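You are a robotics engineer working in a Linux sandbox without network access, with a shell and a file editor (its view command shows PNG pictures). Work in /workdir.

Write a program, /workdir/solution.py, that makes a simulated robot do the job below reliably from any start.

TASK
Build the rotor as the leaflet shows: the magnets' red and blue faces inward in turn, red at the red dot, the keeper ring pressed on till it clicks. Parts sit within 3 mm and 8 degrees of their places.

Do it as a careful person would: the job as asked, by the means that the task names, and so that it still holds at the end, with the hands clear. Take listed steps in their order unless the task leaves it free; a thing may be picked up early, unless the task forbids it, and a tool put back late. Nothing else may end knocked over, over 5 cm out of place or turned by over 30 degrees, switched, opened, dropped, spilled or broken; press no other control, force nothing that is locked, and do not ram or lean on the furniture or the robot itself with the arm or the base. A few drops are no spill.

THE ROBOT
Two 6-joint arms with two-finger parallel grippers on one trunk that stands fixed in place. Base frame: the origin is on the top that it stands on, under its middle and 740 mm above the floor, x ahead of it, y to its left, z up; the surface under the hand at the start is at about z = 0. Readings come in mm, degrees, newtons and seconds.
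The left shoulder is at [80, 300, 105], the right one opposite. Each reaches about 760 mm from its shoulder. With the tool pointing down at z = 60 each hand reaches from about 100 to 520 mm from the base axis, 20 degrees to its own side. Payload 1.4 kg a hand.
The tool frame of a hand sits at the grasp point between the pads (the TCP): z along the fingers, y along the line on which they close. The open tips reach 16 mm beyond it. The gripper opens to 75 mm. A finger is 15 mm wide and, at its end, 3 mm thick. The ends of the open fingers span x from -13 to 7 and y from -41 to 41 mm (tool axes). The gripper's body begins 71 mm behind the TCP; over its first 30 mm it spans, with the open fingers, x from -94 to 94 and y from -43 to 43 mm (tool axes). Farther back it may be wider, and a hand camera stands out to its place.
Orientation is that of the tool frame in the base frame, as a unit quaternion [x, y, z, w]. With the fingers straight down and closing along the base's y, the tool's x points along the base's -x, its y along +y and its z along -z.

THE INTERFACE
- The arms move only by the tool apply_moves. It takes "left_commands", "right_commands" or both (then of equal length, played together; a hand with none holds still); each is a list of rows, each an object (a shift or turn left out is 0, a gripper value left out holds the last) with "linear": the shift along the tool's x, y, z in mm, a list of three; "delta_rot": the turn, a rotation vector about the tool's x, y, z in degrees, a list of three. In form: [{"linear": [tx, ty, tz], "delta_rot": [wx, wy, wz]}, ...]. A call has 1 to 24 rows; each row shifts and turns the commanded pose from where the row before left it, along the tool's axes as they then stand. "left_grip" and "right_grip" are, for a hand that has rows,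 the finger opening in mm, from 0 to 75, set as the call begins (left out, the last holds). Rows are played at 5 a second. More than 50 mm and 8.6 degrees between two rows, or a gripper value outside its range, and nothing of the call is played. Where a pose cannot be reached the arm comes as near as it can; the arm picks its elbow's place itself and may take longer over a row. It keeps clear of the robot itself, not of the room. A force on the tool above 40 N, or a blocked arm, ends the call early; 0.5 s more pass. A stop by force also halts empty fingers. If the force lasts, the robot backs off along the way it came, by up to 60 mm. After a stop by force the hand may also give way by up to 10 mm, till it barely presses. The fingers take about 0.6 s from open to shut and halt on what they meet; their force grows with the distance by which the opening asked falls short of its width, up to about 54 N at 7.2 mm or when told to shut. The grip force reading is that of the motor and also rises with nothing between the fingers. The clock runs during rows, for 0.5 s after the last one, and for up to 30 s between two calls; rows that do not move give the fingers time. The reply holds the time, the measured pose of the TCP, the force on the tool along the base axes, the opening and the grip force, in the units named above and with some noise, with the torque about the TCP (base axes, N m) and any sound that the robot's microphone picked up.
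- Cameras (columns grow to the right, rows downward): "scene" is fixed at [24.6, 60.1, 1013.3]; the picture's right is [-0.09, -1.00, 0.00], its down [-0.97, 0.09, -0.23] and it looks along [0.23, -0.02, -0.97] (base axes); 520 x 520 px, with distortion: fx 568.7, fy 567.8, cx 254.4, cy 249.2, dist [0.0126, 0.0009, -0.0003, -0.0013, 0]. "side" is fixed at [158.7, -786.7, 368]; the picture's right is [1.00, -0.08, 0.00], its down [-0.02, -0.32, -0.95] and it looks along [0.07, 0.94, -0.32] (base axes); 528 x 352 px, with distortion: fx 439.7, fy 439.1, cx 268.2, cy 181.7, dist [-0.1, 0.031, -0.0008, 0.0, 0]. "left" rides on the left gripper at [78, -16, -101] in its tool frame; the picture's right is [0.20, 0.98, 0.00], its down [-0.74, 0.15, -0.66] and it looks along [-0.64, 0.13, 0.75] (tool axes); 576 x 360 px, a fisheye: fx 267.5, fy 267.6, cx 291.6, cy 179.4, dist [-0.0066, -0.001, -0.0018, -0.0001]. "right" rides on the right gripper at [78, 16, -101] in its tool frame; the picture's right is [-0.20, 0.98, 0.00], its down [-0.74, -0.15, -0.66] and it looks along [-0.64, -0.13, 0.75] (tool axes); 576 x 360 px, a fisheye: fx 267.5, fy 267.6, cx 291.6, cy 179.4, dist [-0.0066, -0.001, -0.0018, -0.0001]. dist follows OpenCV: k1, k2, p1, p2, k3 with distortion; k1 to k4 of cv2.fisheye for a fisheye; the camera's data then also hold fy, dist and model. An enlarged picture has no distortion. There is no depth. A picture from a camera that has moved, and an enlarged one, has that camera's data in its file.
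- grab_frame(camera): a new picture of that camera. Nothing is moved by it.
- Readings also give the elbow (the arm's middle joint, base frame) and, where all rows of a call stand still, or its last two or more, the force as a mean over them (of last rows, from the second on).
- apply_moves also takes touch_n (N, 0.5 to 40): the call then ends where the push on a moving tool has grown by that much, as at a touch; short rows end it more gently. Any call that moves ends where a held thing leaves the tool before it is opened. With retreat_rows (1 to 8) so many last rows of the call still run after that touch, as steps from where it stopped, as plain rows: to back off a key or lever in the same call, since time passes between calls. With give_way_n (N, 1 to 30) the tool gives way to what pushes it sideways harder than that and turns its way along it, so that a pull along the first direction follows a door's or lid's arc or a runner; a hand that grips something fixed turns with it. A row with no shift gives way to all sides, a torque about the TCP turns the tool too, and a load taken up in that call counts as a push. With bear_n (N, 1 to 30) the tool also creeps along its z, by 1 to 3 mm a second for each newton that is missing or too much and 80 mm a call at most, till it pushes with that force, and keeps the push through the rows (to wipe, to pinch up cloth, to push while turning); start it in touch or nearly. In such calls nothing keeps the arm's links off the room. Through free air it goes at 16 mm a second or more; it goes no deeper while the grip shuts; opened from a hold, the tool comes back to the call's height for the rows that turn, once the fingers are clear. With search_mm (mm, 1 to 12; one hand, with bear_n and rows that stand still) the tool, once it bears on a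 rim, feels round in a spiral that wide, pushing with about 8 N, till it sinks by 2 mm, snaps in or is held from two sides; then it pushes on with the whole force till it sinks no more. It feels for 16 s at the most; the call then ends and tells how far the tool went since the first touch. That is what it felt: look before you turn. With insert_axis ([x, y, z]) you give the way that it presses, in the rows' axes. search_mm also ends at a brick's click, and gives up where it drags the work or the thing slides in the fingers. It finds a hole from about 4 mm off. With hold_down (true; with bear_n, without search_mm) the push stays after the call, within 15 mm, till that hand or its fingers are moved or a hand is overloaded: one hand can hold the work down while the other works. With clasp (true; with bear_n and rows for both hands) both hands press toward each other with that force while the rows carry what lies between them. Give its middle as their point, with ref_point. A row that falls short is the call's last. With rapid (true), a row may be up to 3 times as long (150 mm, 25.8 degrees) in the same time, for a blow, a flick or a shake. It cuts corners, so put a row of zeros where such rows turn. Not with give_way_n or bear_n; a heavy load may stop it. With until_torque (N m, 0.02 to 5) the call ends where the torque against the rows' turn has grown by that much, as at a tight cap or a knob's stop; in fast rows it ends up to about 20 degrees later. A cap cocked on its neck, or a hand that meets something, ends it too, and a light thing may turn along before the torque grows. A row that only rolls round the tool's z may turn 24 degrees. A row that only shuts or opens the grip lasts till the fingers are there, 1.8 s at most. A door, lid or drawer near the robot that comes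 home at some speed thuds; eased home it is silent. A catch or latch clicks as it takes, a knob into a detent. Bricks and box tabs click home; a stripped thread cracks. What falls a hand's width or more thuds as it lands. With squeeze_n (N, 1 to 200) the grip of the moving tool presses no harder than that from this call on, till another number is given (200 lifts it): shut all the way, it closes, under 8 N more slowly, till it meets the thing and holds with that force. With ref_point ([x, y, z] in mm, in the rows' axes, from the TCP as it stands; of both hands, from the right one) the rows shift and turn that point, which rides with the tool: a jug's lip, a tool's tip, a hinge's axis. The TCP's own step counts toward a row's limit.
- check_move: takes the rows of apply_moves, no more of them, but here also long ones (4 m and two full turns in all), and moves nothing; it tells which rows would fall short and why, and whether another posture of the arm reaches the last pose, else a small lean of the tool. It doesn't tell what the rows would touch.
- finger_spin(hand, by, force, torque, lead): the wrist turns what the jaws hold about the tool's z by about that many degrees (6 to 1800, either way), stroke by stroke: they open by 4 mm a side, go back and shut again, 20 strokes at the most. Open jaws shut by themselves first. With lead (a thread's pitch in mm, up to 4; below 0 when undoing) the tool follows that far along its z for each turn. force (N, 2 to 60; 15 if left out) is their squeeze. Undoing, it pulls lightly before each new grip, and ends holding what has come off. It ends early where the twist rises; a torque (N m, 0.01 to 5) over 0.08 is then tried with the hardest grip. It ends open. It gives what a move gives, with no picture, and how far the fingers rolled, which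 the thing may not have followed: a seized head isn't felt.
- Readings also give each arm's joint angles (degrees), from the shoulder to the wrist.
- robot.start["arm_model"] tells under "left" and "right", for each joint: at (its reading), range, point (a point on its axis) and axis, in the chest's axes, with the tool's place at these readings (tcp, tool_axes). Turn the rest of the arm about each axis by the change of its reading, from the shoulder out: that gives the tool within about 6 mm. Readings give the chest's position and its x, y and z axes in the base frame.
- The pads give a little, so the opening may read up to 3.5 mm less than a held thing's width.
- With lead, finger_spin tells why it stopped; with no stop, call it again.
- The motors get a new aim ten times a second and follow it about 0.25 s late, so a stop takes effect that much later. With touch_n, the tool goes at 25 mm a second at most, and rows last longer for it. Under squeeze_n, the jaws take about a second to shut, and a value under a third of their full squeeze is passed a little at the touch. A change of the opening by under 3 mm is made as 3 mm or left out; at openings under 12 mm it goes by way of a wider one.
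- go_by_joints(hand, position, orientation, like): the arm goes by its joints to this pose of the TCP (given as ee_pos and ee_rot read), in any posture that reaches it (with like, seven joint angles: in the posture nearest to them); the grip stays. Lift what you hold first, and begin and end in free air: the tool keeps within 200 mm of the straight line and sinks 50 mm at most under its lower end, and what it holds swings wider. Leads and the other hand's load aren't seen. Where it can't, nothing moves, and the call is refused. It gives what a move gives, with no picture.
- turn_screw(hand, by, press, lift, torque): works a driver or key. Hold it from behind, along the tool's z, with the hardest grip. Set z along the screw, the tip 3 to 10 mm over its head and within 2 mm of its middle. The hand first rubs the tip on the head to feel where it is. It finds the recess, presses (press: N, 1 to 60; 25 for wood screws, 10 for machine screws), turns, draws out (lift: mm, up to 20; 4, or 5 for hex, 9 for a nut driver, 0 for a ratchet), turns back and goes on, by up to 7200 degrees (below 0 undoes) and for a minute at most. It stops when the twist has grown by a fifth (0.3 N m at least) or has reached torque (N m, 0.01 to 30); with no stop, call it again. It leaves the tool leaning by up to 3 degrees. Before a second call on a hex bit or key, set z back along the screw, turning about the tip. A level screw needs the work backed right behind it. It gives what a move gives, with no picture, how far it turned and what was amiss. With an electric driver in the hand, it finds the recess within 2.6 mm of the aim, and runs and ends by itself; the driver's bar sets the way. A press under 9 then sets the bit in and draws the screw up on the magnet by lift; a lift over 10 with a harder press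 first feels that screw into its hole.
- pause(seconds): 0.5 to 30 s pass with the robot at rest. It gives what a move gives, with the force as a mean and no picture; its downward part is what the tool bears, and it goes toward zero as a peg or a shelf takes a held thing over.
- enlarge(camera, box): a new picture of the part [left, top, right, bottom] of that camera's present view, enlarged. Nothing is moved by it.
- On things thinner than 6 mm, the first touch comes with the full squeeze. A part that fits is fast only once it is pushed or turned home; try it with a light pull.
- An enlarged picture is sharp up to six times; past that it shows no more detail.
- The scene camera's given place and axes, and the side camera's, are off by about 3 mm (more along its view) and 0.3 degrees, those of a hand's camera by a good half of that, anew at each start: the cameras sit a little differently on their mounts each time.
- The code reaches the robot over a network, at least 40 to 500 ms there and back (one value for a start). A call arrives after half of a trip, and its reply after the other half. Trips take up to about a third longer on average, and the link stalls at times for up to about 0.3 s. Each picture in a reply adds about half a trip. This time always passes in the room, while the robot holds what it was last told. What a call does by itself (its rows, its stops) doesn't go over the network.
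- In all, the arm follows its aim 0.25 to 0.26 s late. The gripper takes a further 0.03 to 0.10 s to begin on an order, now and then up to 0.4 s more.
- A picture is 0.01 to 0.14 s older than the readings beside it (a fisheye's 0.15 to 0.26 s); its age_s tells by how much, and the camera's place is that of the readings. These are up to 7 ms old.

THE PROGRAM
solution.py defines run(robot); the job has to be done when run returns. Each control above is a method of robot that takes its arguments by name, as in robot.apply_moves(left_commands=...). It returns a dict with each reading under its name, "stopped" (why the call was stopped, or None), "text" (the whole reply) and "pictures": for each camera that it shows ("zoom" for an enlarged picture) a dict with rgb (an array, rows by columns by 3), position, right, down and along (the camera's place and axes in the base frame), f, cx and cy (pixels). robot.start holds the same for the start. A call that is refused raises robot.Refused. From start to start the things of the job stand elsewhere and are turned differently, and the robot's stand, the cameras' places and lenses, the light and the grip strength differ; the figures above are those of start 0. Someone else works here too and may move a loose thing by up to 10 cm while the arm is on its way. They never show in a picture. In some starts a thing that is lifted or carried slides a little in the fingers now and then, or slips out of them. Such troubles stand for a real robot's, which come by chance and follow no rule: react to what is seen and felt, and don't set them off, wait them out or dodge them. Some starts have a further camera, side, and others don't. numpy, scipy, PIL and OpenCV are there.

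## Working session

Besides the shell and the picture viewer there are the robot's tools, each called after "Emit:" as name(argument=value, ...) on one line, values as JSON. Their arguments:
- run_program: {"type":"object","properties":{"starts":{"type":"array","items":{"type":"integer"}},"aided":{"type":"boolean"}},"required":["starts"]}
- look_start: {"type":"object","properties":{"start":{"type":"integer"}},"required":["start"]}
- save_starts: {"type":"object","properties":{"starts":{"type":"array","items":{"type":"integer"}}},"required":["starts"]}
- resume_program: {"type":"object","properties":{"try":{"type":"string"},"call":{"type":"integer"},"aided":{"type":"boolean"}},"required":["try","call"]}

Start 0 reads:
time_s: 0.0
left_ee_pos: [397.8, 294.5, 125.8]
left_ee_rot: [-0.002, 1.0, -0.007, -0.005]
left_wrist_force: [-0.1, 0.2, -0.1]
left_moment: [-0.03, -0.04, 0.05]
left_gripper_width: 75.0
left_gripper_force: 0.1
left_joint angles: [0.5, 25.3, 0.0, 73.4, 81.8, 89.2, 0.6]
left_elbow: [193.1, 299.0, 343.9]
right_ee_pos: [394.2, -294.6, 126.1]
right_ee_rot: [0.001, 1.0, 0.005, -0.017]
right_wrist_force: [1.2, 0.1, 0.5]
right_moment: [0.0, 0.0, 0.0]
right_gripper_width: 75.0
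right_gripper_force: 0.1
right_joint angles: [0.5, 26.0, 0.0, 72.7, 83.4, 89.3, 0.6]
right_elbow: [196.2, -298.7, 342.1]
chest position: [0.1, -0.0, 105.0]
chest axes: [[1.0, 0.0, 0.0], [0.0, 1.0, 0.0], [0.0, 0.0, 1.0]]
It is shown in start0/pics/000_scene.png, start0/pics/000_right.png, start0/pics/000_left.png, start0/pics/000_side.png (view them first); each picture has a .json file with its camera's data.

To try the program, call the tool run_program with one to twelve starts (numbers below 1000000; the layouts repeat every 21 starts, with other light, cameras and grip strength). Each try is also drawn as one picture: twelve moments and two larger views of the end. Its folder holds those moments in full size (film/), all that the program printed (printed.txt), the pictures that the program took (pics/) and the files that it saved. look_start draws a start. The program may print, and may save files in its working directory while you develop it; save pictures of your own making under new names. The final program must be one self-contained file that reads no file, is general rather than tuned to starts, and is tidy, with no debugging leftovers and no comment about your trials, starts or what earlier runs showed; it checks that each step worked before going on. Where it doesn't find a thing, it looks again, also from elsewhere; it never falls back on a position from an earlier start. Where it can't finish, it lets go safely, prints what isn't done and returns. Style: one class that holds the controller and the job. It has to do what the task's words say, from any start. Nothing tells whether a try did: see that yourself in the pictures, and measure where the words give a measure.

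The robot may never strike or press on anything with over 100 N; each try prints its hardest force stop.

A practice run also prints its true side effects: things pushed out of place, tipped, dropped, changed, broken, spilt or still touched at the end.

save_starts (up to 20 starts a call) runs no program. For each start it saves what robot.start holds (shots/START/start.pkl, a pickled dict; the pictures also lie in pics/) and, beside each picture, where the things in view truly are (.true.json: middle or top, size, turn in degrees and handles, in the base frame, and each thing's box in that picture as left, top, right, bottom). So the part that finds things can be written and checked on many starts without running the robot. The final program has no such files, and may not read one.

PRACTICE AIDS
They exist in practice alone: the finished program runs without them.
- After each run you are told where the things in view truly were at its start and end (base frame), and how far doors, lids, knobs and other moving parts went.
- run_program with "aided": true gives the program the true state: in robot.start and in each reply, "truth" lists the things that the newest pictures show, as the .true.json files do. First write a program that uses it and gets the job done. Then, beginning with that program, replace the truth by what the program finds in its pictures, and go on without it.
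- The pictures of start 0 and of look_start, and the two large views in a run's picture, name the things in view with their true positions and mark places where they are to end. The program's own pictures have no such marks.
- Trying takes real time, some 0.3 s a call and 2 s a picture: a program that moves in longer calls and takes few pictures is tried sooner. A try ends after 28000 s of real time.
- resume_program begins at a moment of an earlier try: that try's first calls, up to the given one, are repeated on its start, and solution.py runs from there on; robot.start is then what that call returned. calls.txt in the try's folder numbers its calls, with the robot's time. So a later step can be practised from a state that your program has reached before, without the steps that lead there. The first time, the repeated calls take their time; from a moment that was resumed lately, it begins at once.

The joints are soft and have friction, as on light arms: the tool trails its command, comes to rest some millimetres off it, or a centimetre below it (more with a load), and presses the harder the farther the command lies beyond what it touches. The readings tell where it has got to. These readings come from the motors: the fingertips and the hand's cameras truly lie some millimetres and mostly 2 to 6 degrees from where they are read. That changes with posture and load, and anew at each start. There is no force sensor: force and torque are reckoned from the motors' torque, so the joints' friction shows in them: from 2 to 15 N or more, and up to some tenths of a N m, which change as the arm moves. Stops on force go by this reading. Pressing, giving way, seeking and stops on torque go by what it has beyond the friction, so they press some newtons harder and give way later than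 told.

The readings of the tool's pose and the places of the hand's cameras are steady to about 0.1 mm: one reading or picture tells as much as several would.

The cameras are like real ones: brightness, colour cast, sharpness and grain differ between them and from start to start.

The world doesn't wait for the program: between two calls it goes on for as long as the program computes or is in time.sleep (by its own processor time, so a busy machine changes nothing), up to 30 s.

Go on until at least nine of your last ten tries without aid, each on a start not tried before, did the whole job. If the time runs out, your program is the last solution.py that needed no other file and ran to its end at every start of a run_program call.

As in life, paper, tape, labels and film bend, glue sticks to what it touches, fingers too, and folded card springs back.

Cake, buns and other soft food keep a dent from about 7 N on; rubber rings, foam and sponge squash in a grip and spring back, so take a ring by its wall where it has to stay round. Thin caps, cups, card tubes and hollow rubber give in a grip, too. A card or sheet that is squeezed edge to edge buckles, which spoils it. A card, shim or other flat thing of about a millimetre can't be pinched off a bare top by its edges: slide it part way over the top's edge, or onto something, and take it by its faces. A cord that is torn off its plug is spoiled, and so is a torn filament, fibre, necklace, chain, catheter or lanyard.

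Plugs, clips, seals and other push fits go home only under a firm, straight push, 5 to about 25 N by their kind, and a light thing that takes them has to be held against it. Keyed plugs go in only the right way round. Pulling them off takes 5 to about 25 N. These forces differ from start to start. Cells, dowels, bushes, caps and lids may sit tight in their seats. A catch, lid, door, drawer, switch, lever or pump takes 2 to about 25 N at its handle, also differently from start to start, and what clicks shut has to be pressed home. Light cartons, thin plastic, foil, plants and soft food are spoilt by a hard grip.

```bash
cd /workdir; ls -laR . | head -50; for f in start0/pics/*.json; do echo $f; cat $f; echo; done; nproc; free -g; python3 -c "import cv2, scipy, numpy, sys; print(cv2.__version__, scipy.__version__, numpy.__version__, sys.version)"
```

```text
.:
total 16
drwxr-xr-x  4 agent agent 4096 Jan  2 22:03 .
drwxr-xr-x 22 root  root  4096 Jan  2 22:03 ..
drwxr-xr-x  2 agent agent 4096 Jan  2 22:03 pics
drwxr-xr-x  3 agent agent 4096 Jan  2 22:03 start0

./pics:
total 8
drwxr-xr-x 2 agent agent 4096 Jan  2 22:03 .
drwxr-xr-x 4 agent agent 4096 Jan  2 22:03 ..

./start0:
total 12
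drwxr-xr-x 3 agent agent 4096 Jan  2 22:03 .
drwxr-xr-x 4 agent agent 4096 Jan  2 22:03 ..
drwxr-xr-x 2 agent agent 4096 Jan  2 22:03 pics

./start0/pics:
total 1196
drwxr-xr-x 2 agent agent   4096 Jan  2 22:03 .
drwxr-xr-x 3 agent agent   4096 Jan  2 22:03 ..
-rw-r--r-- 1 agent agent    273 Jan  1  1970 000_left.json
-rw-r--r-- 1 agent agent 266947 Jan  1  1970 000_left.png
-rw-r--r-- 1 agent agent    275 Jan  1  1970 000_right.json
-rw-r--r-- 1 agent agent 274350 Jan  1  1970 000_right.png
-rw-r--r-- 1 agent agent    274 Jan  1  1970 000_scene.json
-rw-r--r-- 1 agent agent 372543 Jan  1  1970 000_scene.png
-rw-r--r-- 1 agent agent    268 Jan  1  1970 000_side.json
-rw-r--r-- 1 agent agent 280486 Jan  1  1970 000_side.png
start0/pics/000_left.json
{"position": [321.1, 279.7, 226.8], "right": [-0.2054, 0.9786, -0.0107], "down": [0.7454, 0.1635, 0.6463], "along": [0.6342, 0.1249, -0.763], "f": 267.5, "cx": 291.6, "cy": 179.4, "fy": 267.6, "dist": [-0.0066, -0.001, -0.0018, -0.0001], "model": "fisheye", "age_s": 0.226}
start0/pics/000_right.json
{"position": [320.5, -279.3, 230.8], "right": [0.2055, 0.9786, 0.0038], "down": [0.7611, -0.1621, 0.6281], "along": [0.6153, -0.1262, -0.7781], "f": 267.5, "cx": 291.6, "cy": 179.4, "fy": 267.6, "dist": [-0.0066, -0.001, -0.0018, -0.0001], "model": "fisheye", "age_s": 0.168}
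start0/pics/000_scene.json
{"position": [24.6, 60.1, 1013.3], "right": [-0.0887, -0.9961, 0.0], "down": [-0.9699, 0.0863, -0.2278], "along": [0.2269, -0.0202, -0.9737], "f": 568.7, "cx": 254.4, "cy": 249.2, "fy": 567.8, "dist": [0.0126, 0.0009, -0.0003, -0.0013, 0], "model": "radial", "age_s": 0.065}
start0/pics/000_side.json
{"position": [158.7, -786.7, 368.0], "right": [0.9971, -0.0764, 0.0], "down": [-0.0246, -0.3206, -0.9469], "along": [0.0724, 0.9441, -0.3215], "f": 439.7, "cx": 268.2, "cy": 181.7, "fy": 439.1, "dist": [-0.1, 0.031, -0.0008, 0.0, 0], "model": "radial", "age_s": 0.118}
2
               total        used        free      shared  buff/cache   available
Mem:               3           0           3           0           0           3
Swap:              0           0           0
4.12.0 1.16.1 2.3.5 3.13.15 (main, Aug  5 2026, 12:25:43) [GCC 15.3.0]
```

View /workdir/start0/pics/000_scene.png

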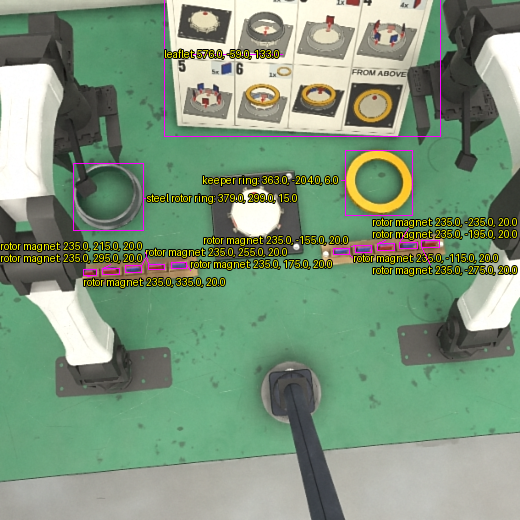

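View /workdir/start0/pics/000_right.png

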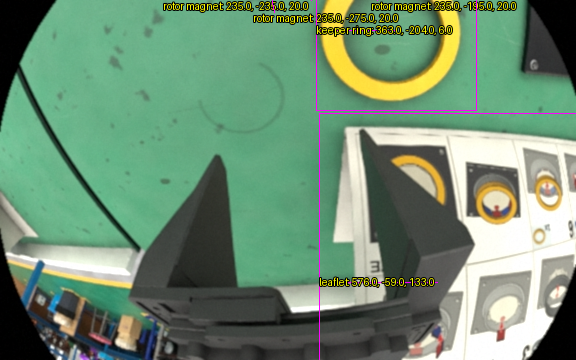

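View /workdir/start0/pics/000_left.png

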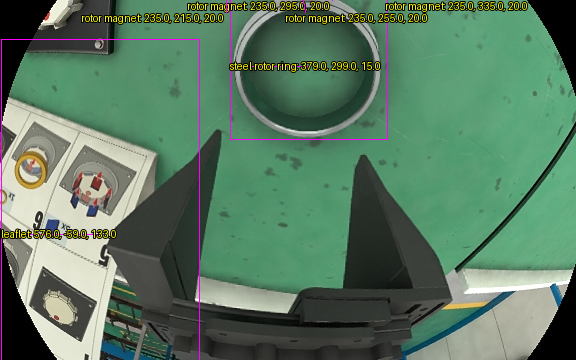

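View /workdir/start0/pics/000_side.png

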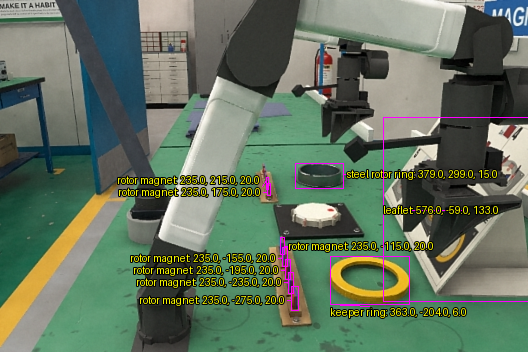

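Emit:
save_starts(starts=[0,1,2,3,4,5,6,7,8,9,10,11,12,13,14,15,16,17,18,19])

```text
shots/0: start.pkl, pics/000_scene.true.json, pics/000_right.true.json, pics/000_left.true.json, pics/000_side.true.json
shots/1: start.pkl, pics/000_scene.true.json, pics/000_right.true.json, pics/000_left.true.json, pics/000_side.true.json
shots/2: start.pkl, pics/000_scene.true.json, pics/000_right.true.json, pics/000_left.true.json, pics/000_side.true.json
shots/3: start.pkl, pics/000_scene.true.json, pics/000_right.true.json, pics/000_left.true.json, pics/000_side.true.json
shots/4: start.pkl, pics/000_scene.true.json, pics/000_right.true.json, pics/000_left.true.json, pics/000_side.true.json
shots/5: start.pkl, pics/000_scene.true.json, pics/000_right.true.json, pics/000_left.true.json, pics/000_side.true.json
shots/6: start.pkl, pics/000_scene.true.json, pics/000_right.true.json, pics/000_left.true.json, pics/000_side.true.json
shots/7: start.pkl, pics/000_scene.true.json, pics/000_right.true.json, pics/000_left.true.json, pics/000_side.true.json
shots/8: start.pkl, pics/000_scene.true.json, pics/000_right.true.json, pics/000_left.true.json, pics/000_side.true.json
shots/9: start.pkl, pics/000_scene.true.json, pics/000_right.true.json, pics/000_left.true.json, pics/000_side.true.json
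shots/10: start.pkl, pics/000_scene.true.json, pics/000_right.true.json, pics/000_left.true.json, pics/000_side.true.json
shots/11: start.pkl, pics/000_scene.true.json, pics/000_right.true.json, pics/000_left.true.json, pics/000_side.true.json
shots/12: start.pkl, pics/000_scene.true.json, pics/000_right.true.json, pics/000_left.true.json, pics/000_side.true.json
shots/13: start.pkl, pics/000_scene.true.json, pics/000_right.true.json, pics/000_left.true.json, pics/000_side.true.json
shots/14: start.pkl, pics/000_scene.true.json, pics/000_right.true.json, pics/000_left.true.json, pics/000_side.true.json
shots/15: start.pkl, pics/000_scene.true.json, pics/000_right.true.json, pics/000_left.true.json, pics/000_side.true.json
shots/16: start.pkl, pics/000_scene.true.json, pics/000_right.true.json, pics/000_left.true.json, pics/000_side.true.json
shots/17: start.pkl, pics/000_scene.true.json, pics/000_right.true.json, pics/000_left.true.json, pics/000_side.true.json
shots/18: start.pkl, pics/000_scene.true.json, pics/000_right.true.json, pics/000_left.true.json, pics/000_side.true.json
shots/19: start.pkl, pics/000_scene.true.json, pics/000_right.true.json, pics/000_left.true.json, pics/000_side.true.json
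```

Emit:
look_start(start=1)

```text
time_s: 0.0
left_ee_pos: [399.0, 294.3, 119.7]
left_ee_rot: [0.0, 1.0, -0.005, -0.002]
left_wrist_force: [0.6, 0.3, -0.3]
left_moment: [-0.03, -0.04, -0.02]
left_gripper_width: 75.0
left_gripper_force: 0.1
left_joint angles: [0.6, 25.2, 0.0, 75.0, 80.0, 89.4, 0.6]
left_elbow: [192.2, 298.9, 344.0]
right_ee_pos: [395.6, -295.6, 122.8]
right_ee_rot: [0.003, 1.0, 0.004, -0.015]
right_wrist_force: [-0.7, -0.4, -0.2]
right_moment: [-0.02, 0.03, 0.0]
right_gripper_width: 75.0
right_gripper_force: 0.1
right_joint angles: [0.4, 25.9, 0.0, 73.5, 82.3, 89.5, 0.7]
right_elbow: [195.0, -299.0, 342.0]
chest position: [0.2, -0.0, 105.1]
chest axes: [[1.0, 0.0, 0.0], [0.0, 1.0, 0.0], [0.0, 0.0, 1.0]]
pictures: runs/002_start1/pics/000_scene.png, runs/002_start1/pics/000_right.png, runs/002_start1/pics/000_left.png, runs/002_start1/pics/000_side.png
```

```bash
cd /workdir; ls -R shots/0 shots/1 runs; cat shots/0/pics/000_scene.true.json; echo; python3 -c "
import pickle
d=pickle.load(open('shots/0/start.pkl','rb'))
for k,v in d.items():
    if k=='pictures':
        for c,p in v.items(): print(c,{a:(b.shape if hasattr(b,'shape') and a=='rgb' else b) for a,b in p.items()})
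    else: print(k,':',v)
"
```

```text
runs:
002_start1

runs/002_start1:
pics

runs/002_start1/pics:
000_left.json
000_left.png
000_right.json
000_right.png
000_scene.json
000_scene.png
000_side.json
000_side.png

shots/0:
pics
start.pkl

shots/0/pics:
000_left.json
000_left.png
000_left.true.json
000_right.json
000_right.png
000_right.true.json
000_scene.json
000_scene.png
000_scene.true.json
000_side.json
000_side.png
000_side.true.json

shots/1:
pics
start.pkl

shots/1/pics:
000_left.json
000_left.png
000_left.true.json
000_right.json
000_right.png
000_right.true.json
000_scene.json
000_scene.png
000_scene.true.json
000_side.json
000_side.png
000_side.true.json
{"time_s": 0.0, "things": [{"name": "steel rotor ring", "centre": [379.0, 299.0, 15.0], "size": [126.0, 126.0, 30.0], "yaw": 144.0, "tilt": 0, "foot_top_z": [0.0, 30.0], "box": [73, 163, 143, 230]}, {"name": "rotor magnet", "centre": [235.0, 335.0, 20.0], "size": [24.0, 5.0, 30.0], "yaw": -90.0, "tilt": 0, "foot_top_z": [5.0, 35.0], "box": [83, 269, 96, 275]}, {"name": "rotor magnet", "centre": [235.0, 295.0, 20.0], "size": [24.0, 5.0, 30.0], "yaw": -90.0, "tilt": 0, "foot_top_z": [5.0, 35.0], "box": [102, 268, 119, 274]}, {"name": "rotor magnet", "centre": [235.0, 255.0, 20.0], "size": [24.0, 5.0, 30.0], "yaw": 90.0, "tilt": 0, "foot_top_z": [5.0, 35.0], "box": [125, 265, 141, 272]}, {"name": "rotor magnet", "centre": [235.0, 215.0, 20.0], "size": [24.0, 5.0, 30.0], "yaw": -90.0, "tilt": 0, "foot_top_z": [5.0, 35.0], "box": [148, 264, 164, 269]}, {"name": "rotor magnet", "centre": [235.0, 175.0, 20.0], "size": [24.0, 5.0, 30.0], "yaw": 90.0, "tilt": 0, "foot_top_z": [5.0, 35.0], "box": [171, 262, 186, 268]}, {"name": "rotor magnet", "centre": [235.0, -115.0, 20.0], "size": [24.0, 5.0, 30.0], "yaw": 90.0, "tilt":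 0, "foot_top_z": [5.0, 35.0], "box": [333, 248, 349, 254]}, {"name": "rotor magnet", "centre": [235.0, -155.0, 20.0], "size": [24.0, 5.0, 30.0], "yaw": 90.0, "tilt": 0, "foot_top_z": [5.0, 35.0], "box": [355, 245, 371, 252]}, {"name": "rotor magnet", "centre": [235.0, -195.0, 20.0], "size": [24.0, 5.0, 30.0], "yaw": -90.0, "tilt": 0, "foot_top_z": [5.0, 35.0], "box": [377, 243, 394, 250]}, {"name": "rotor magnet", "centre": [235.0, -235.0, 20.0], "size": [24.0, 5.0, 30.0], "yaw": 90.0, "tilt": 0, "foot_top_z": [5.0, 35.0], "box": [399, 242, 417, 248]}, {"name": "rotor magnet", "centre": [235.0, -275.0, 20.0], "size": [24.0, 5.0, 30.0], "yaw": -90.0, "tilt": 0, "foot_top_z": [5.0, 35.0], "box": [421, 240, 439, 247]}, {"name": "keeper ring", "centre": [363.0, -204.0, 6.0], "size": [122.0, 122.0, 12.0], "yaw": 174.0, "tilt": 0, "foot_top_z": [0.0, 12.0], "box": [345, 150, 412, 215]}, {"name": "leaflet", "centre": [576.0, -59.0, 133.0], "size": [420.0, 193.0, 265.0], "yaw": -98.0, "tilt": 0, "foot_top_z": [0.0, 265.0], "box": [164, -25, 440, 136]}]}
stopped : None
text : time_s: 0.0
left_ee_pos: [397.8, 294.5, 125.8]
left_ee_rot: [-0.002, 1.0, -0.007, -0.005]
left_wrist_force: [-0.1, 0.2, -0.1]
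left_moment: [-0.03, -0.04, 0.05]
left_gripper_width: 75.0
left_gripper_force: 0.1
left_joint angles: [0.5, 25.3, 0.0, 73.4, 81.8, 89.2, 0.6]
left_elbow: [193.1, 299.0, 343.9]
right_ee_pos: [394.2, -294.6, 126.1]
right_ee_rot: [0.001, 1.0, 0.005, -0.017]
right_wrist_force: [1.2, 0.1, 0.5]
right_moment: [0.0, 0.0, 0.0]
right_gripper_width: 75.0
right_gripper_force: 0.1
right_joint angles: [0.5, 26.0, 0.0, 72.7, 83.4, 89.3, 0.6]
right_elbow: [196.2, -298.7, 342.1]
chest position: [0.1, -0.0, 105.0]
chest axes: [[1.0, 0.0, 0.0], [0.0, 1.0, 0.0], [0.0, 0.0, 1.0]]
time_s : 0.0
left_ee_pos : [397.8, 294.5, 125.8]
left_ee_rot : [-0.002, 1.0, -0.007, -0.005]
left_wrist_force : [-0.1, 0.2, -0.1]
left_moment : [-0.03, -0.04, 0.05]
left_gripper_width : 75.0
left_gripper_force : 0.1
left_joint angles : [0.5, 25.3, 0.0, 73.4, 81.8, 89.2, 0.6]
left_elbow : [193.1, 299.0, 343.9]
right_ee_pos : [394.2, -294.6, 126.1]
right_ee_rot : [0.001, 1.0, 0.005, -0.017]
right_wrist_force : [1.2, 0.1, 0.5]
right_moment : [0.0, 0.0, 0.0]
right_gripper_width : 75.0
right_gripper_force : 0.1
right_joint angles : [0.5, 26.0, 0.0, 72.7, 83.4, 89.3, 0.6]
right_elbow : [196.2, -298.7, 342.1]
chest position : [0.1, -0.0, 105.0]
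chest axes : [[1.0, 0.0, 0.0], [0.0, 1.0, 0.0], [0.0, 0.0, 1.0]]
scene {'position': array([  24.6,   60.1, 1013.3]), 'right': array([-0.0887, -0.9961,  0.    ]), 'down': array([-0.9699,  0.0863, -0.2278]), 'along': array([ 0.2269, -0.0202, -0.9737]), 'f': 568.7, 'cx': 254.4, 'cy': 249.2, 'fy': 567.8, 'dist': array([ 0.0126,  0.0009, -0.0003, -0.0013,  0.    ]), 'model': 'radial', 'age_s': 0.065, 'rgb': (520, 520, 3)}
right {'position': array([ 320.5, -279.3,  230.8]), 'right': array([0.2055, 0.9786, 0.0038]), 'down': array([ 0.7611, -0.1621,  0.6281]), 'along': array([ 0.6153, -0.1262, -0.7781]), 'f': 267.5, 'cx': 291.6, 'cy': 179.4, 'fy': 267.6, 'dist': array([-0.0066, -0.001 , -0.0018, -0.0001]), 'model': 'fisheye', 'age_s': 0.168, 'rgb': (360, 576, 3)}
left {'position': array([321.1, 279.7, 226.8]), 'right': array([-0.2054,  0.9786, -0.0107]), 'down': array([0.7454, 0.1635, 0.6463]), 'along': array([ 0.6342,  0.1249, -0.763 ]), 'f': 267.5, 'cx': 291.6, 'cy': 179.4, 'fy': 267.6, 'dist': array([-0.0066, -0.001 , -0.0018, -0.0001]), 'model': 'fisheye', 'age_s': 0.226, 'rgb': (360, 576, 3)}
side {'position': array([ 158.7, -786.7,  368. ]), 'right': array([ 0.9971, -0.0764,  0.    ]), 'down': array([-0.0246, -0.3206, -0.9469]), 'along': array([ 0.0724,  0.9441, -0.3215]), 'f': 439.7, 'cx': 268.2, 'cy': 181.7, 'fy': 439.1, 'dist': array([-0.1   ,  0.031 , -0.0008,  0.    ,  0.    ]), 'model': 'radial', 'age_s': 0.118, 'rgb': (352, 528, 3)}
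arm_model : {'left': {'at': [0.47, 25.32, 0.0, 73.45, 81.83, 89.24, 0.63], 'range': [[-148.0, 173.0], [-88.0, 118.0], [0.0, 0.0], [2.0, 175.0], [-88.0, 88.0], [2.0, 178.0], [-118.0, 118.0]], 'point': [[60.0, 300.0, -40.9], [80.0, 299.8, 0.0], [80.0, 299.8, 0.0], [192.9, 298.9, 238.7], [444.2, 296.8, 260.6], [482.9, 296.5, 186.2], [443.0, 296.4, 151.3]], 'axis': [[0.0, 0.0, -1.0], [0.0082, 1.0, 0.0], [0.0, 0.0, 0.0], [0.0082, 1.0, 0.0], [0.0082, 1.0, 0.0], [0.9999, -0.0082, -0.0105], [0.0106, 0.0133, 0.9999]], 'slides': [False, False, False, False, False, False, False], 'tcp': [397.7, 294.5, 20.8], 'tool_axes': [[-0.9999, -0.0029, 0.0106], [-0.003, 0.9999, -0.0132], [-0.0106, -0.0133, -0.9999]]}, 'right': {'at': [0.51, 25.96, 0.0, 72.71, 83.35, 89.34, 0.62], 'range': [[-148.0, 173.0], [-88.0, 118.0], [0.0, 0.0], [2.0, 175.0], [-88.0, 88.0], [2.0, 178.0], [-118.0, 118.0]], 'point': [[60.0, -300.0, -40.9], [80.0, -299.8, 0.0], [80.0, -299.8, 0.0], [195.5, -298.8, 237.4], [446.8, -296.5, 259.8], [483.6, -296.2, 184.5], [442.9, -296.2, 150.6]], 'axis': [[0.0, 0.0, 1.0], [-0.0089, 1.0, 0.0], [0.0, 0.0, 0.0], [-0.0089, 1.0, 0.0], [-0.0089, 1.0, 0.0], [-0.9993, -0.0089, 0.0352], [-0.0353, 0.0113, -0.9993]], 'slides': [False, False, False, False, False, False, False], 'tcp': [394.3, -294.6, 21.2], 'tool_axes': [[-0.9994, 0.0019, 0.0353], [0.0023, 0.9999, 0.0112], [-0.0353, 0.0113, -0.9993]]}}
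```

```bash
cd /workdir; mkdir -p dev; cat > dev/mont.py <<'E'
import sys, cv2, numpy as np
def mont(files, out, cols, scale=1.0, labels=None):
    ims=[cv2.imread(f) if isinstance(f,str) else f for f in files]
    ims=[cv2.resize(i,None,fx=scale,fy=scale,interpolation=cv2.INTER_AREA if scale<1 else cv2.INTER_CUBIC) for i in ims]
    h=max(i.shape[0] for i in ims); w=max(i.shape[1] for i in ims)
    rows=(len(ims)+cols-1)//cols
    M=np.zeros((rows*h,cols*w,3),np.uint8)
    for k,i in enumerate(ims):
        r,c=divmod(k,cols); M[r*h:r*h+i.shape[0],c*w:c*w+i.shape[1]]=i
        if labels: cv2.putText(M,str(labels[k]),(c*w+4,r*h+16),0,0.5,(0,255,255),1)
    cv2.imwrite(out,M)
if __name__=='__main__':
    import os
    mont(sys.argv[4:],sys.argv[1],int(sys.argv[2]),float(sys.argv[3]),[os.path.basename(f) for f in sys.argv[4:]])
E
python3 - <<'E'
import sys; sys.path.insert(0,'dev')
from mont import *
mont([cv2.imread(f'shots/{i}/pics/000_scene.png')[:360] for i in range(12)],'dev/m.png',3,1.0,list(range(12)))
import json
for i in range(20):
    t=json.load(open(f'shots/{i}/pics/000_scene.true.json'))['things']
    print(i,[(x['name'][:6],x['centre'][:2],x['yaw']) for x in t if 'magnet' not in x['name']], len(t))
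    print('    ',[(int(x['centre'][0]),int(x['centre'][1]),int(x['yaw'])) for x in t if 'magnet' in x['name']])
E
cat > solution.py <<'E'
def run(robot):
    for box in ([160,0,310,140],[300,0,450,140],[200,160,310,270],[60,240,200,290],[320,220,450,270]):
        r=robot.enlarge(camera='scene',box=box)
        print(r['text'])
    r=robot.enlarge(camera='side',box=[250,150,420,330])
    r=robot.enlarge(camera='side',box=[270,190,370,250])
E
```

```text
0 [('steel ', [379.0, 299.0], 144.0), ('keeper', [363.0, -204.0], 174.0), ('leafle', [576.0, -59.0], -98.0)] 13
     [(235, 335, -90), (235, 295, -90), (235, 255, 90), (235, 215, -90), (235, 175, 90), (235, -115, 90), (235, -155, 90), (235, -195, -90), (235, -235, 90), (235, -275, -90)]
1 [('steel ', [383.0, 314.0], -47.0), ('keeper', [368.0, -128.0], 34.0), ('leafle', [586.0, -23.0], -84.0)] 13
     [(235, 385, -90), (235, 345, -90), (235, 305, 90), (235, 265, -90), (235, 225, 90), (235, -65, 90), (235, -105, 90), (235, -145, -90), (235, -185, 90), (235, -225, -90)]
2 [('steel ', [396.0, 283.0], 35.0), ('keeper', [381.0, -209.0], -125.0), ('leafle', [611.0, 14.0], -92.0)] 13
     [(235, 335, -90), (235, 295, -90), (235, 255, 90), (235, 215, -90), (235, 175, 90), (235, -115, 90), (235, -155, 90), (235, -195, -90), (235, -235, 90), (235, -275, -90)]
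3 [('steel ', [393.0, 279.0], 171.0), ('keeper', [384.0, -113.0], 59.0), ('leafle', [641.0, -6.0], -81.0)] 13
     [(235, 385, -90), (235, 345, -90), (235, 305, 90), (235, 265, -90), (235, 225, 90), (235, -65, 90), (235, -105, 90), (235, -145, -90), (235, -185, 90), (235, -225, -90)]
4 [('steel ', [405.0, 173.0], 76.0), ('keeper', [383.0, -213.0], 154.0), ('leafle', [627.0, -52.0], -82.0)] 13
     [(235, 285, -90), (235, 245, -90), (235, 205, 90), (235, 165, -90), (235, 125, 90), (235, -165, 90), (235, -205, 90), (235, -245, -90), (235, -285, 90), (235, -325, -90)]
5 [('steel ', [391.0, 259.0], -54.0), ('keeper', [345.0, -175.0], -110.0), ('leafle', [617.0, -69.0], -94.0)] 13
     [(235, 335, -90), (235, 295, -90), (235, 255, 90), (235, 215, -90), (235, 175, 90), (235, -115, 90), (235, -155, 90), (235, -195, -90), (235, -235, 90), (235, -275, -90)]
6 [('steel ', [414.0, 278.0], -96.0), ('keeper', [459.0, -154.0], -60.0), ('leafle', [644.0, 189.0], -89.0)] 13
     [(235, 385, -90), (235, 345, -90), (235, 305, 90), (235, 265, -90), (235, 225, 90), (235, -65, 90), (235, -105, 90), (235, -145, -90), (235, -185, 90), (235, -225, -90)]
7 [('steel ', [405.0, 254.0], -159.0), ('keeper', [393.0, -185.0], 82.0), ('leafle', [637.0, 61.0], -79.0)] 13
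     [(235, 335, -90), (235, 295, -90), (235, 255, 90), (235, 215, -90), (235, 175, 90), (235, -115, 90), (235, -155, 90), (235, -195, -90), (235, -235, 90), (235, -275, -90)]
8 [('steel ', [388.0, 207.0], 104.0), ('keeper', [356.0, -275.0], 137.0), ('leafle', [577.0, -160.0], -91.0)] 13
     [(235, 285, -90), (235, 245, -90), (235, 205, 90), (235, 165, -90), (235, 125, 90), (235, -165, 90), (235, -205, 90), (235, -245, -90), (235, -285, 90), (235, -325, -90)]
9 [('steel ', [366.0, 214.0], 46.0), ('keeper', [405.0, -187.0], -60.0), ('leafle', [615.0, -102.0], -91.0)] 13
     [(235, 335, -90), (235, 295, -90), (235, 255, 90), (235, 215, -90), (235, 175, 90), (235, -115, 90), (235, -155, 90), (235, -195, -90), (235, -235, 90), (235, -275, -90)]
10 [('steel ', [357.0, 211.0], 132.0), ('keeper', [372.0, -178.0], 133.0), ('leafle', [642.0, 12.0], -86.0)] 13
     [(235, 335, -90), (235, 295, -90), (235, 255, 90), (235, 215, -90), (235, 175, 90), (235, -115, 90), (235, -155, 90), (235, -195, -90), (235, -235, 90), (235, -275, -90)]
11 [('steel ', [369.0, 199.0], 82.0), ('keeper', [413.0, -166.0], -135.0), ('leafle', [648.0, -45.0], -87.0)] 13
     [(235, 335, -90), (235, 295, -90), (235, 255, 90), (235, 215, -90), (235, 175, 90), (235, -115, 90), (235, -155, 90), (235, -195, -90), (235, -235, 90), (235, -275, -90)]
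12 [('steel ', [357.0, 422.0], 172.0), ('keeper', [356.0, -85.0], -46.0), ('leafle', [618.0, 14.0], -90.0)] 13
     [(235, 435, -90), (235, 395, -90), (235, 355, 90), (235, 315, -90), (235, 275, 90), (235, -15, 90), (235, -55, 90), (235, -95, -90), (235, -135, 90), (235, -175, -90)]
13 [('steel ', [412.0, 272.0], 107.0), ('keeper', [406.0, -172.0], 68.0), ('leafle', [620.0, -57.0], -93.0)] 13
     [(235, 335, -90), (235, 295, -90), (235, 255, 90), (235, 215, -90), (235, 175, 90), (235, -115, 90), (235, -155, 90), (235, -195, -90), (235, -235, 90), (235, -275, -90)]
14 [('steel ', [379.0, 267.0], -133.0), ('keeper', [387.0, -170.0], -154.0), ('leafle', [628.0, -91.0], -87.0)] 13
     [(235, 335, -90), (235, 295, -90), (235, 255, 90), (235, 215, -90), (235, 175, 90), (235, -115, 90), (235, -155, 90), (235, -195, -90), (235, -235, 90), (235, -275, -90)]
15 [('steel ', [399.0, 268.0], -145.0), ('keeper', [393.0, -158.0], -50.0), ('leafle', [628.0, -1.0], -84.0)] 13
     [(235, 335, -90), (235, 295, -90), (235, 255, 90), (235, 215, -90), (235, 175, 90), (235, -115, 90), (235, -155, 90), (235, -195, -90), (235, -235, 90), (235, -275, -90)]
16 [('steel ', [379.0, 251.0], -97.0), ('keeper', [350.0, -258.0], 123.0), ('leafle', [618.0, -4.0], -102.0)] 13
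     [(235, 335, -90), (235, 295, -90), (235, 255, 90), (235, 215, -90), (235, 175, 90), (235, -115, 90), (235, -155, 90), (235, -195, -90), (235, -235, 90), (235, -275, -90)]
17 [('steel ', [404.0, 231.0], 33.0), ('keeper', [388.0, -226.0], 26.0), ('leafle', [651.0, -15.0], -97.0)] 13
     [(235, 335, -90), (235, 295, -90), (235, 255, 90), (235, 215, -90), (235, 175, 90), (235, -115, 90), (235, -155, 90), (235, -195, -90), (235, -235, 90), (235, -275, -90)]
18 [('steel ', [407.0, 242.0], -79.0), ('keeper', [387.0, -160.0], 98.0), ('leafle', [625.0, -75.0], -79.0)] 13
     [(235, 335, -90), (235, 295, -90), (235, 255, 90), (235, 215, -90), (235, 175, 90), (235, -115, 90), (235, -155, 90), (235, -195, -90), (235, -235, 90), (235, -275, -90)]
19 [('steel ', [387.0, 201.0], 70.0), ('keeper', [373.0, -232.0], 15.0), ('leafle', [641.0, 165.0], -92.0)] 13
     [(235, 335, -90), (235, 295, -90), (235, 255, 90), (235, 215, -90), (235, 175, 90), (235, -115, 90), (235, -155, 90), (235, -195, -90), (235, -235, 90), (235, -275, -90)]
```

View /workdir/dev/m.png

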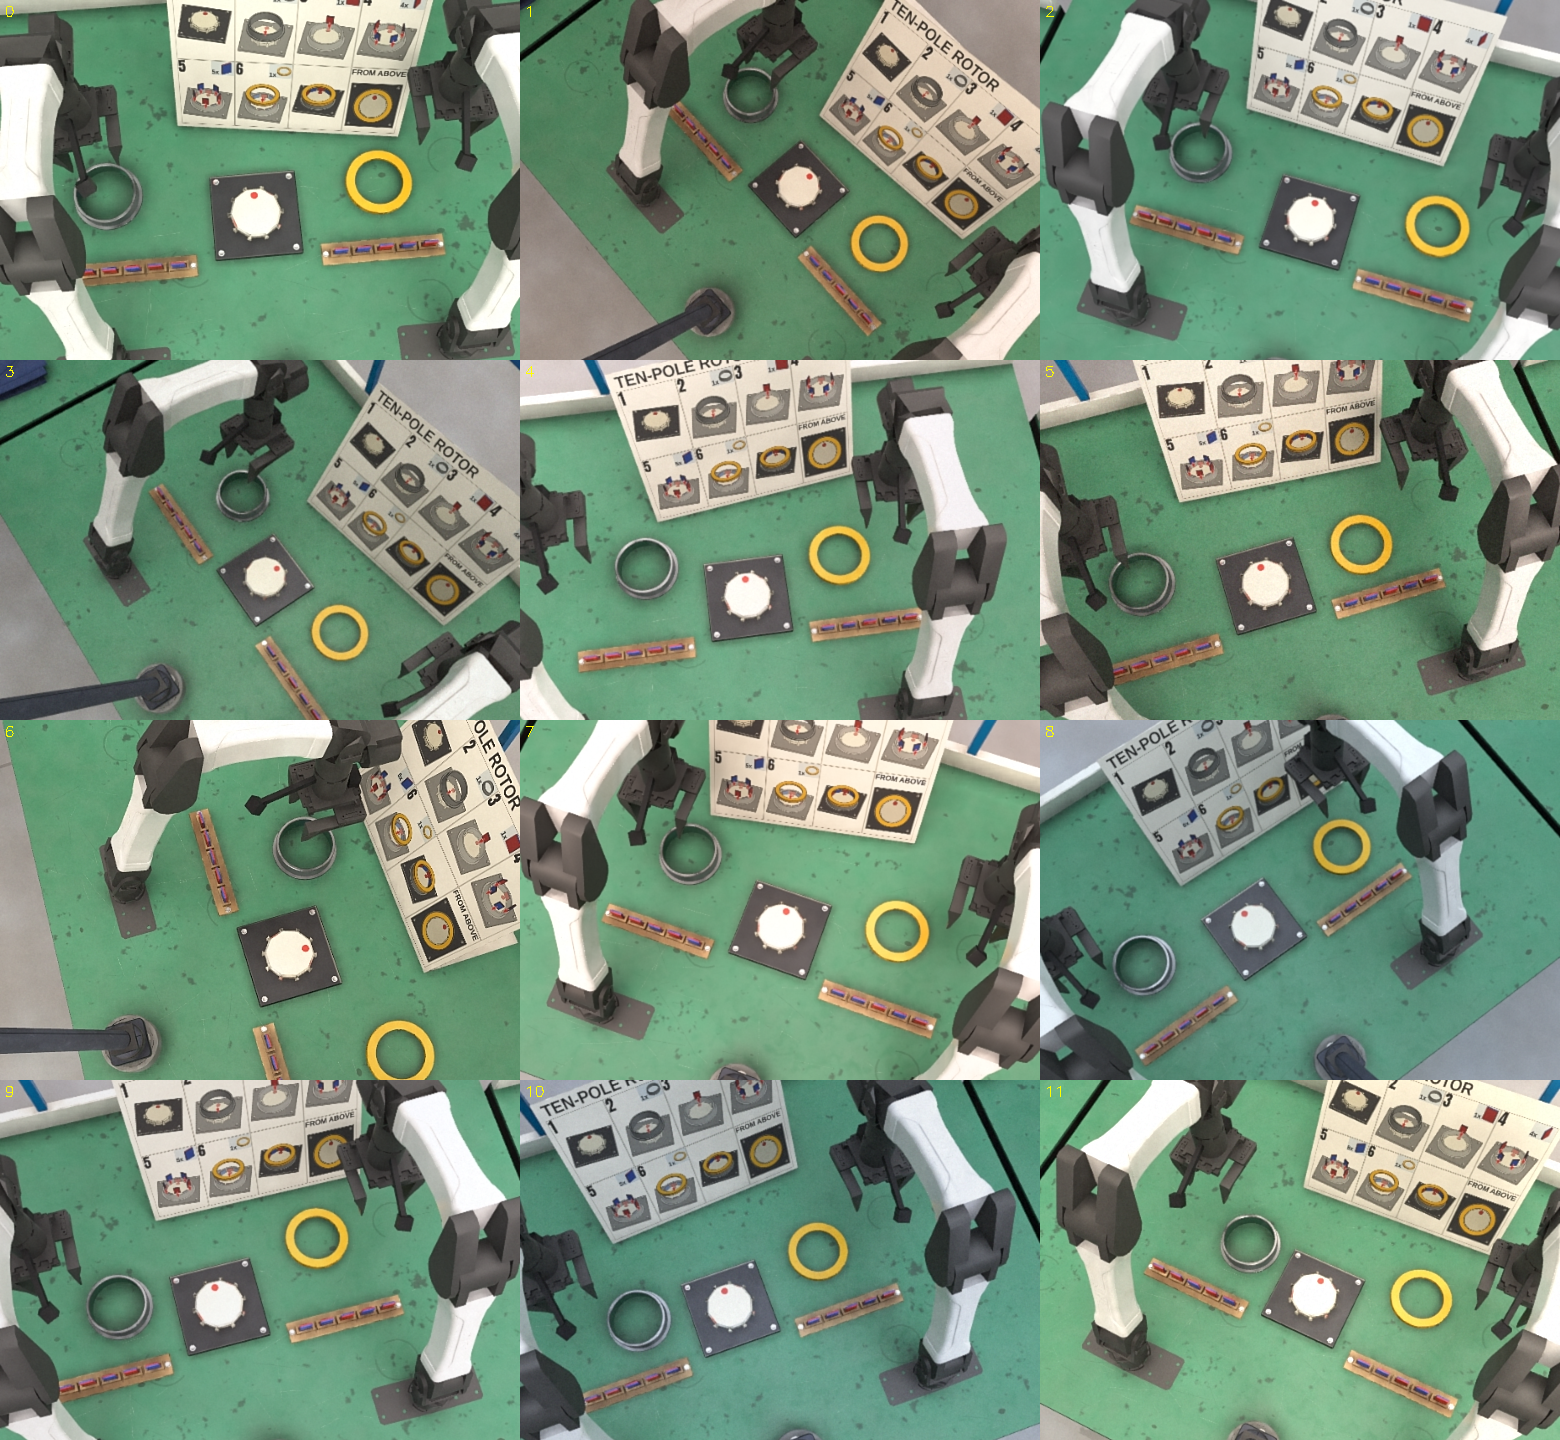

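Emit:
run_program(starts=[0], aided=true)

```text
start 0: the program ran to its end; ended at 4 s after 7 calls; force stops 0; side effects: none; picture: runs/003_start0/film.png
truly, at the start (base frame, mm): steel rotor ring middle [379.0, 299.0, 15.0], turned 144.0 degrees; rotor magnet middle [235.0, 335.0, 20.0], turned -90.0 degrees; rotor magnet middle [235.0, 295.0, 20.0], turned -90.0 degrees; rotor magnet middle [235.0, 255.0, 20.0], turned 90.0 degrees; rotor magnet middle [235.0, 215.0, 20.0], turned -90.0 degrees; rotor magnet middle [235.0, 175.0, 20.0], turned 90.0 degrees; rotor magnet middle [235.0, -115.0, 20.0], turned 90.0 degrees; rotor magnet middle [235.0, -155.0, 20.0], turned 90.0 degrees; rotor magnet middle [235.0, -195.0, 20.0], turned -90.0 degrees; rotor magnet middle [235.0, -235.0, 20.0], turned 90.0 degrees; rotor magnet middle [235.0, -275.0, 20.0], turned -90.0 degrees; keeper ring middle [363.0, -204.0, 6.0], turned 174.0 degrees; leaflet middle [576.0, -59.0, 133.0], turned -98.0 degrees
truly, at the end (base frame, mm): steel rotor ring middle [379.0, 299.0, 15.0], turned 144.0 degrees; rotor magnet middle [235.0, 335.0, 20.0], turned -90.0 degrees; rotor magnet middle [235.0, 295.0, 20.0], turned -90.0 degrees; rotor magnet middle [235.0, 255.0, 20.0], turned 90.0 degrees; rotor magnet middle [235.0, 215.0, 20.0], turned -90.0 degrees; rotor magnet middle [235.0, 175.0, 20.0], turned 90.0 degrees; rotor magnet middle [235.0, -115.0, 20.0], turned 90.0 degrees; rotor magnet middle [235.0, -155.0, 20.0], turned 90.0 degrees; rotor magnet middle [235.0, -195.0, 20.0], turned -90.0 degrees; rotor magnet middle [235.0, -235.0, 20.0], turned 90.0 degrees; rotor magnet middle [235.0, -275.0, 20.0], turned -90.0 degrees; keeper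 ring middle [363.0, -204.0, 6.0], turned 174.0 degrees; leaflet middle [576.0, -59.0, 133.0], turned -98.0 degrees
3.47 times; it has an f, cx and cy of its own
3.47 times; it has an f, cx and cy of its own
4.72 times; it has an f, cx and cy of its own
3.73 times; it has an f, cx and cy of its own
4.00 times; it has an f, cx and cy of its own
```

```bash
cd /workdir; ls -R runs/003_start0; cat runs/003_start0/calls.txt; cat runs/003_start0/pics/*zoom*.json | head -3; python3 dev/mont.py dev/m.png 3 1 runs/003_start0/pics/00[1-7]*.png
```

```text
runs/003_start0:
calls.txt
film
film.png
pics
printed.txt
solution.py

runs/003_start0/film:
00_0s.png
01_0s.png
02_0s.png
03_0s.png
04_0s.png
05_0s.png
06_4s.png
07_4s.png
08_4s.png
09_4s.png
10_4s.png
11_4s.png

runs/003_start0/pics:
000_left.json
000_left.png
000_right.json
000_right.png
000_scene.json
000_scene.png
000_side.json
000_side.png
001_zoom.json
001_zoom.png
002_zoom.json
002_zoom.png
003_zoom.json
003_zoom.png
004_zoom.json
004_zoom.png
005_zoom.json
005_zoom.png
006_zoom.json
006_zoom.png
007_zoom.json
007_zoom.png
1 0.3 s enlarge
2 0.9 s enlarge
3 1.5 s enlarge
4 2.1 s enlarge
5 2.7 s enlarge
6 3.3 s enlarge
7 3.9 s enlarge
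{"position": [24.6, 60.1, 1013.3], "right": [-0.0887, -0.9961, 0.0], "down": [-0.9699, 0.0863, -0.2278], "along": [0.2269, -0.0202, -0.9737], "f": 1974.4, "cx": 326.9, "cy": 881.7, "age_s": 0.068}{"position": [24.6, 60.1, 1013.3], "right": [-0.0887, -0.9961, 0.0], "down": [-0.9699, 0.0863, -0.2278], "along": [0.2269, -0.0202, -0.9737], "f": 1973.3, "cx": -158.3, "cy": 881.3, "age_s": 0.079}{"position": [24.6, 60.1, 1013.3], "right": [-0.0887, -0.9961, 0.0], "down": [-0.9699, 0.0863, -0.2278], "along": [0.2269, -0.0202, -0.9737], "f": 2684.5, "cx": 257.1, "cy": 421.4, "age_s": 0.099}{"position": [24.6, 60.1, 1013.3], "right": [-0.0887, -0.9961, 0.0], "down": [-0.9699, 0.0863, -0.2278], "along": [0.2269, -0.0202, -0.9737], "f": 2120.3, "cx": 722.8, "cy": 200.8, "age_s": 0.099}{"position": [24.6, 60.1, 1013.3], "right": [-0.0887, -0.9961, 0.0], "down": [-0.9699, 0.0863, -0.2278], "along": [0.2269, -0.0202, -0.9737], "f": 2276.0, "cx": -262.8, "cy": 276.7, "age_s": 0.12}{"position": [158.7, -786.7, 368.0], "right": [0.9971, -0.0764, 0.0], "down": [-0.0246, -0.3206, -0.9469], "along": [0.0724, 0.9441, -0.3215], "f": 845.0, "cx": 132.3, "cy": 61.6, "age_s": 0.117}{"position": [158.7, -786.7, 368.0], "right": [0.9971, -0.0764, 0.0], "down": [-0.0246, -0.3206, -0.9469], "along": [0.0724, 0.9441, -0.3215], "f": 2302.7, "cx": -9.7, "cy": -25.3, "age_s": 0.061}
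```

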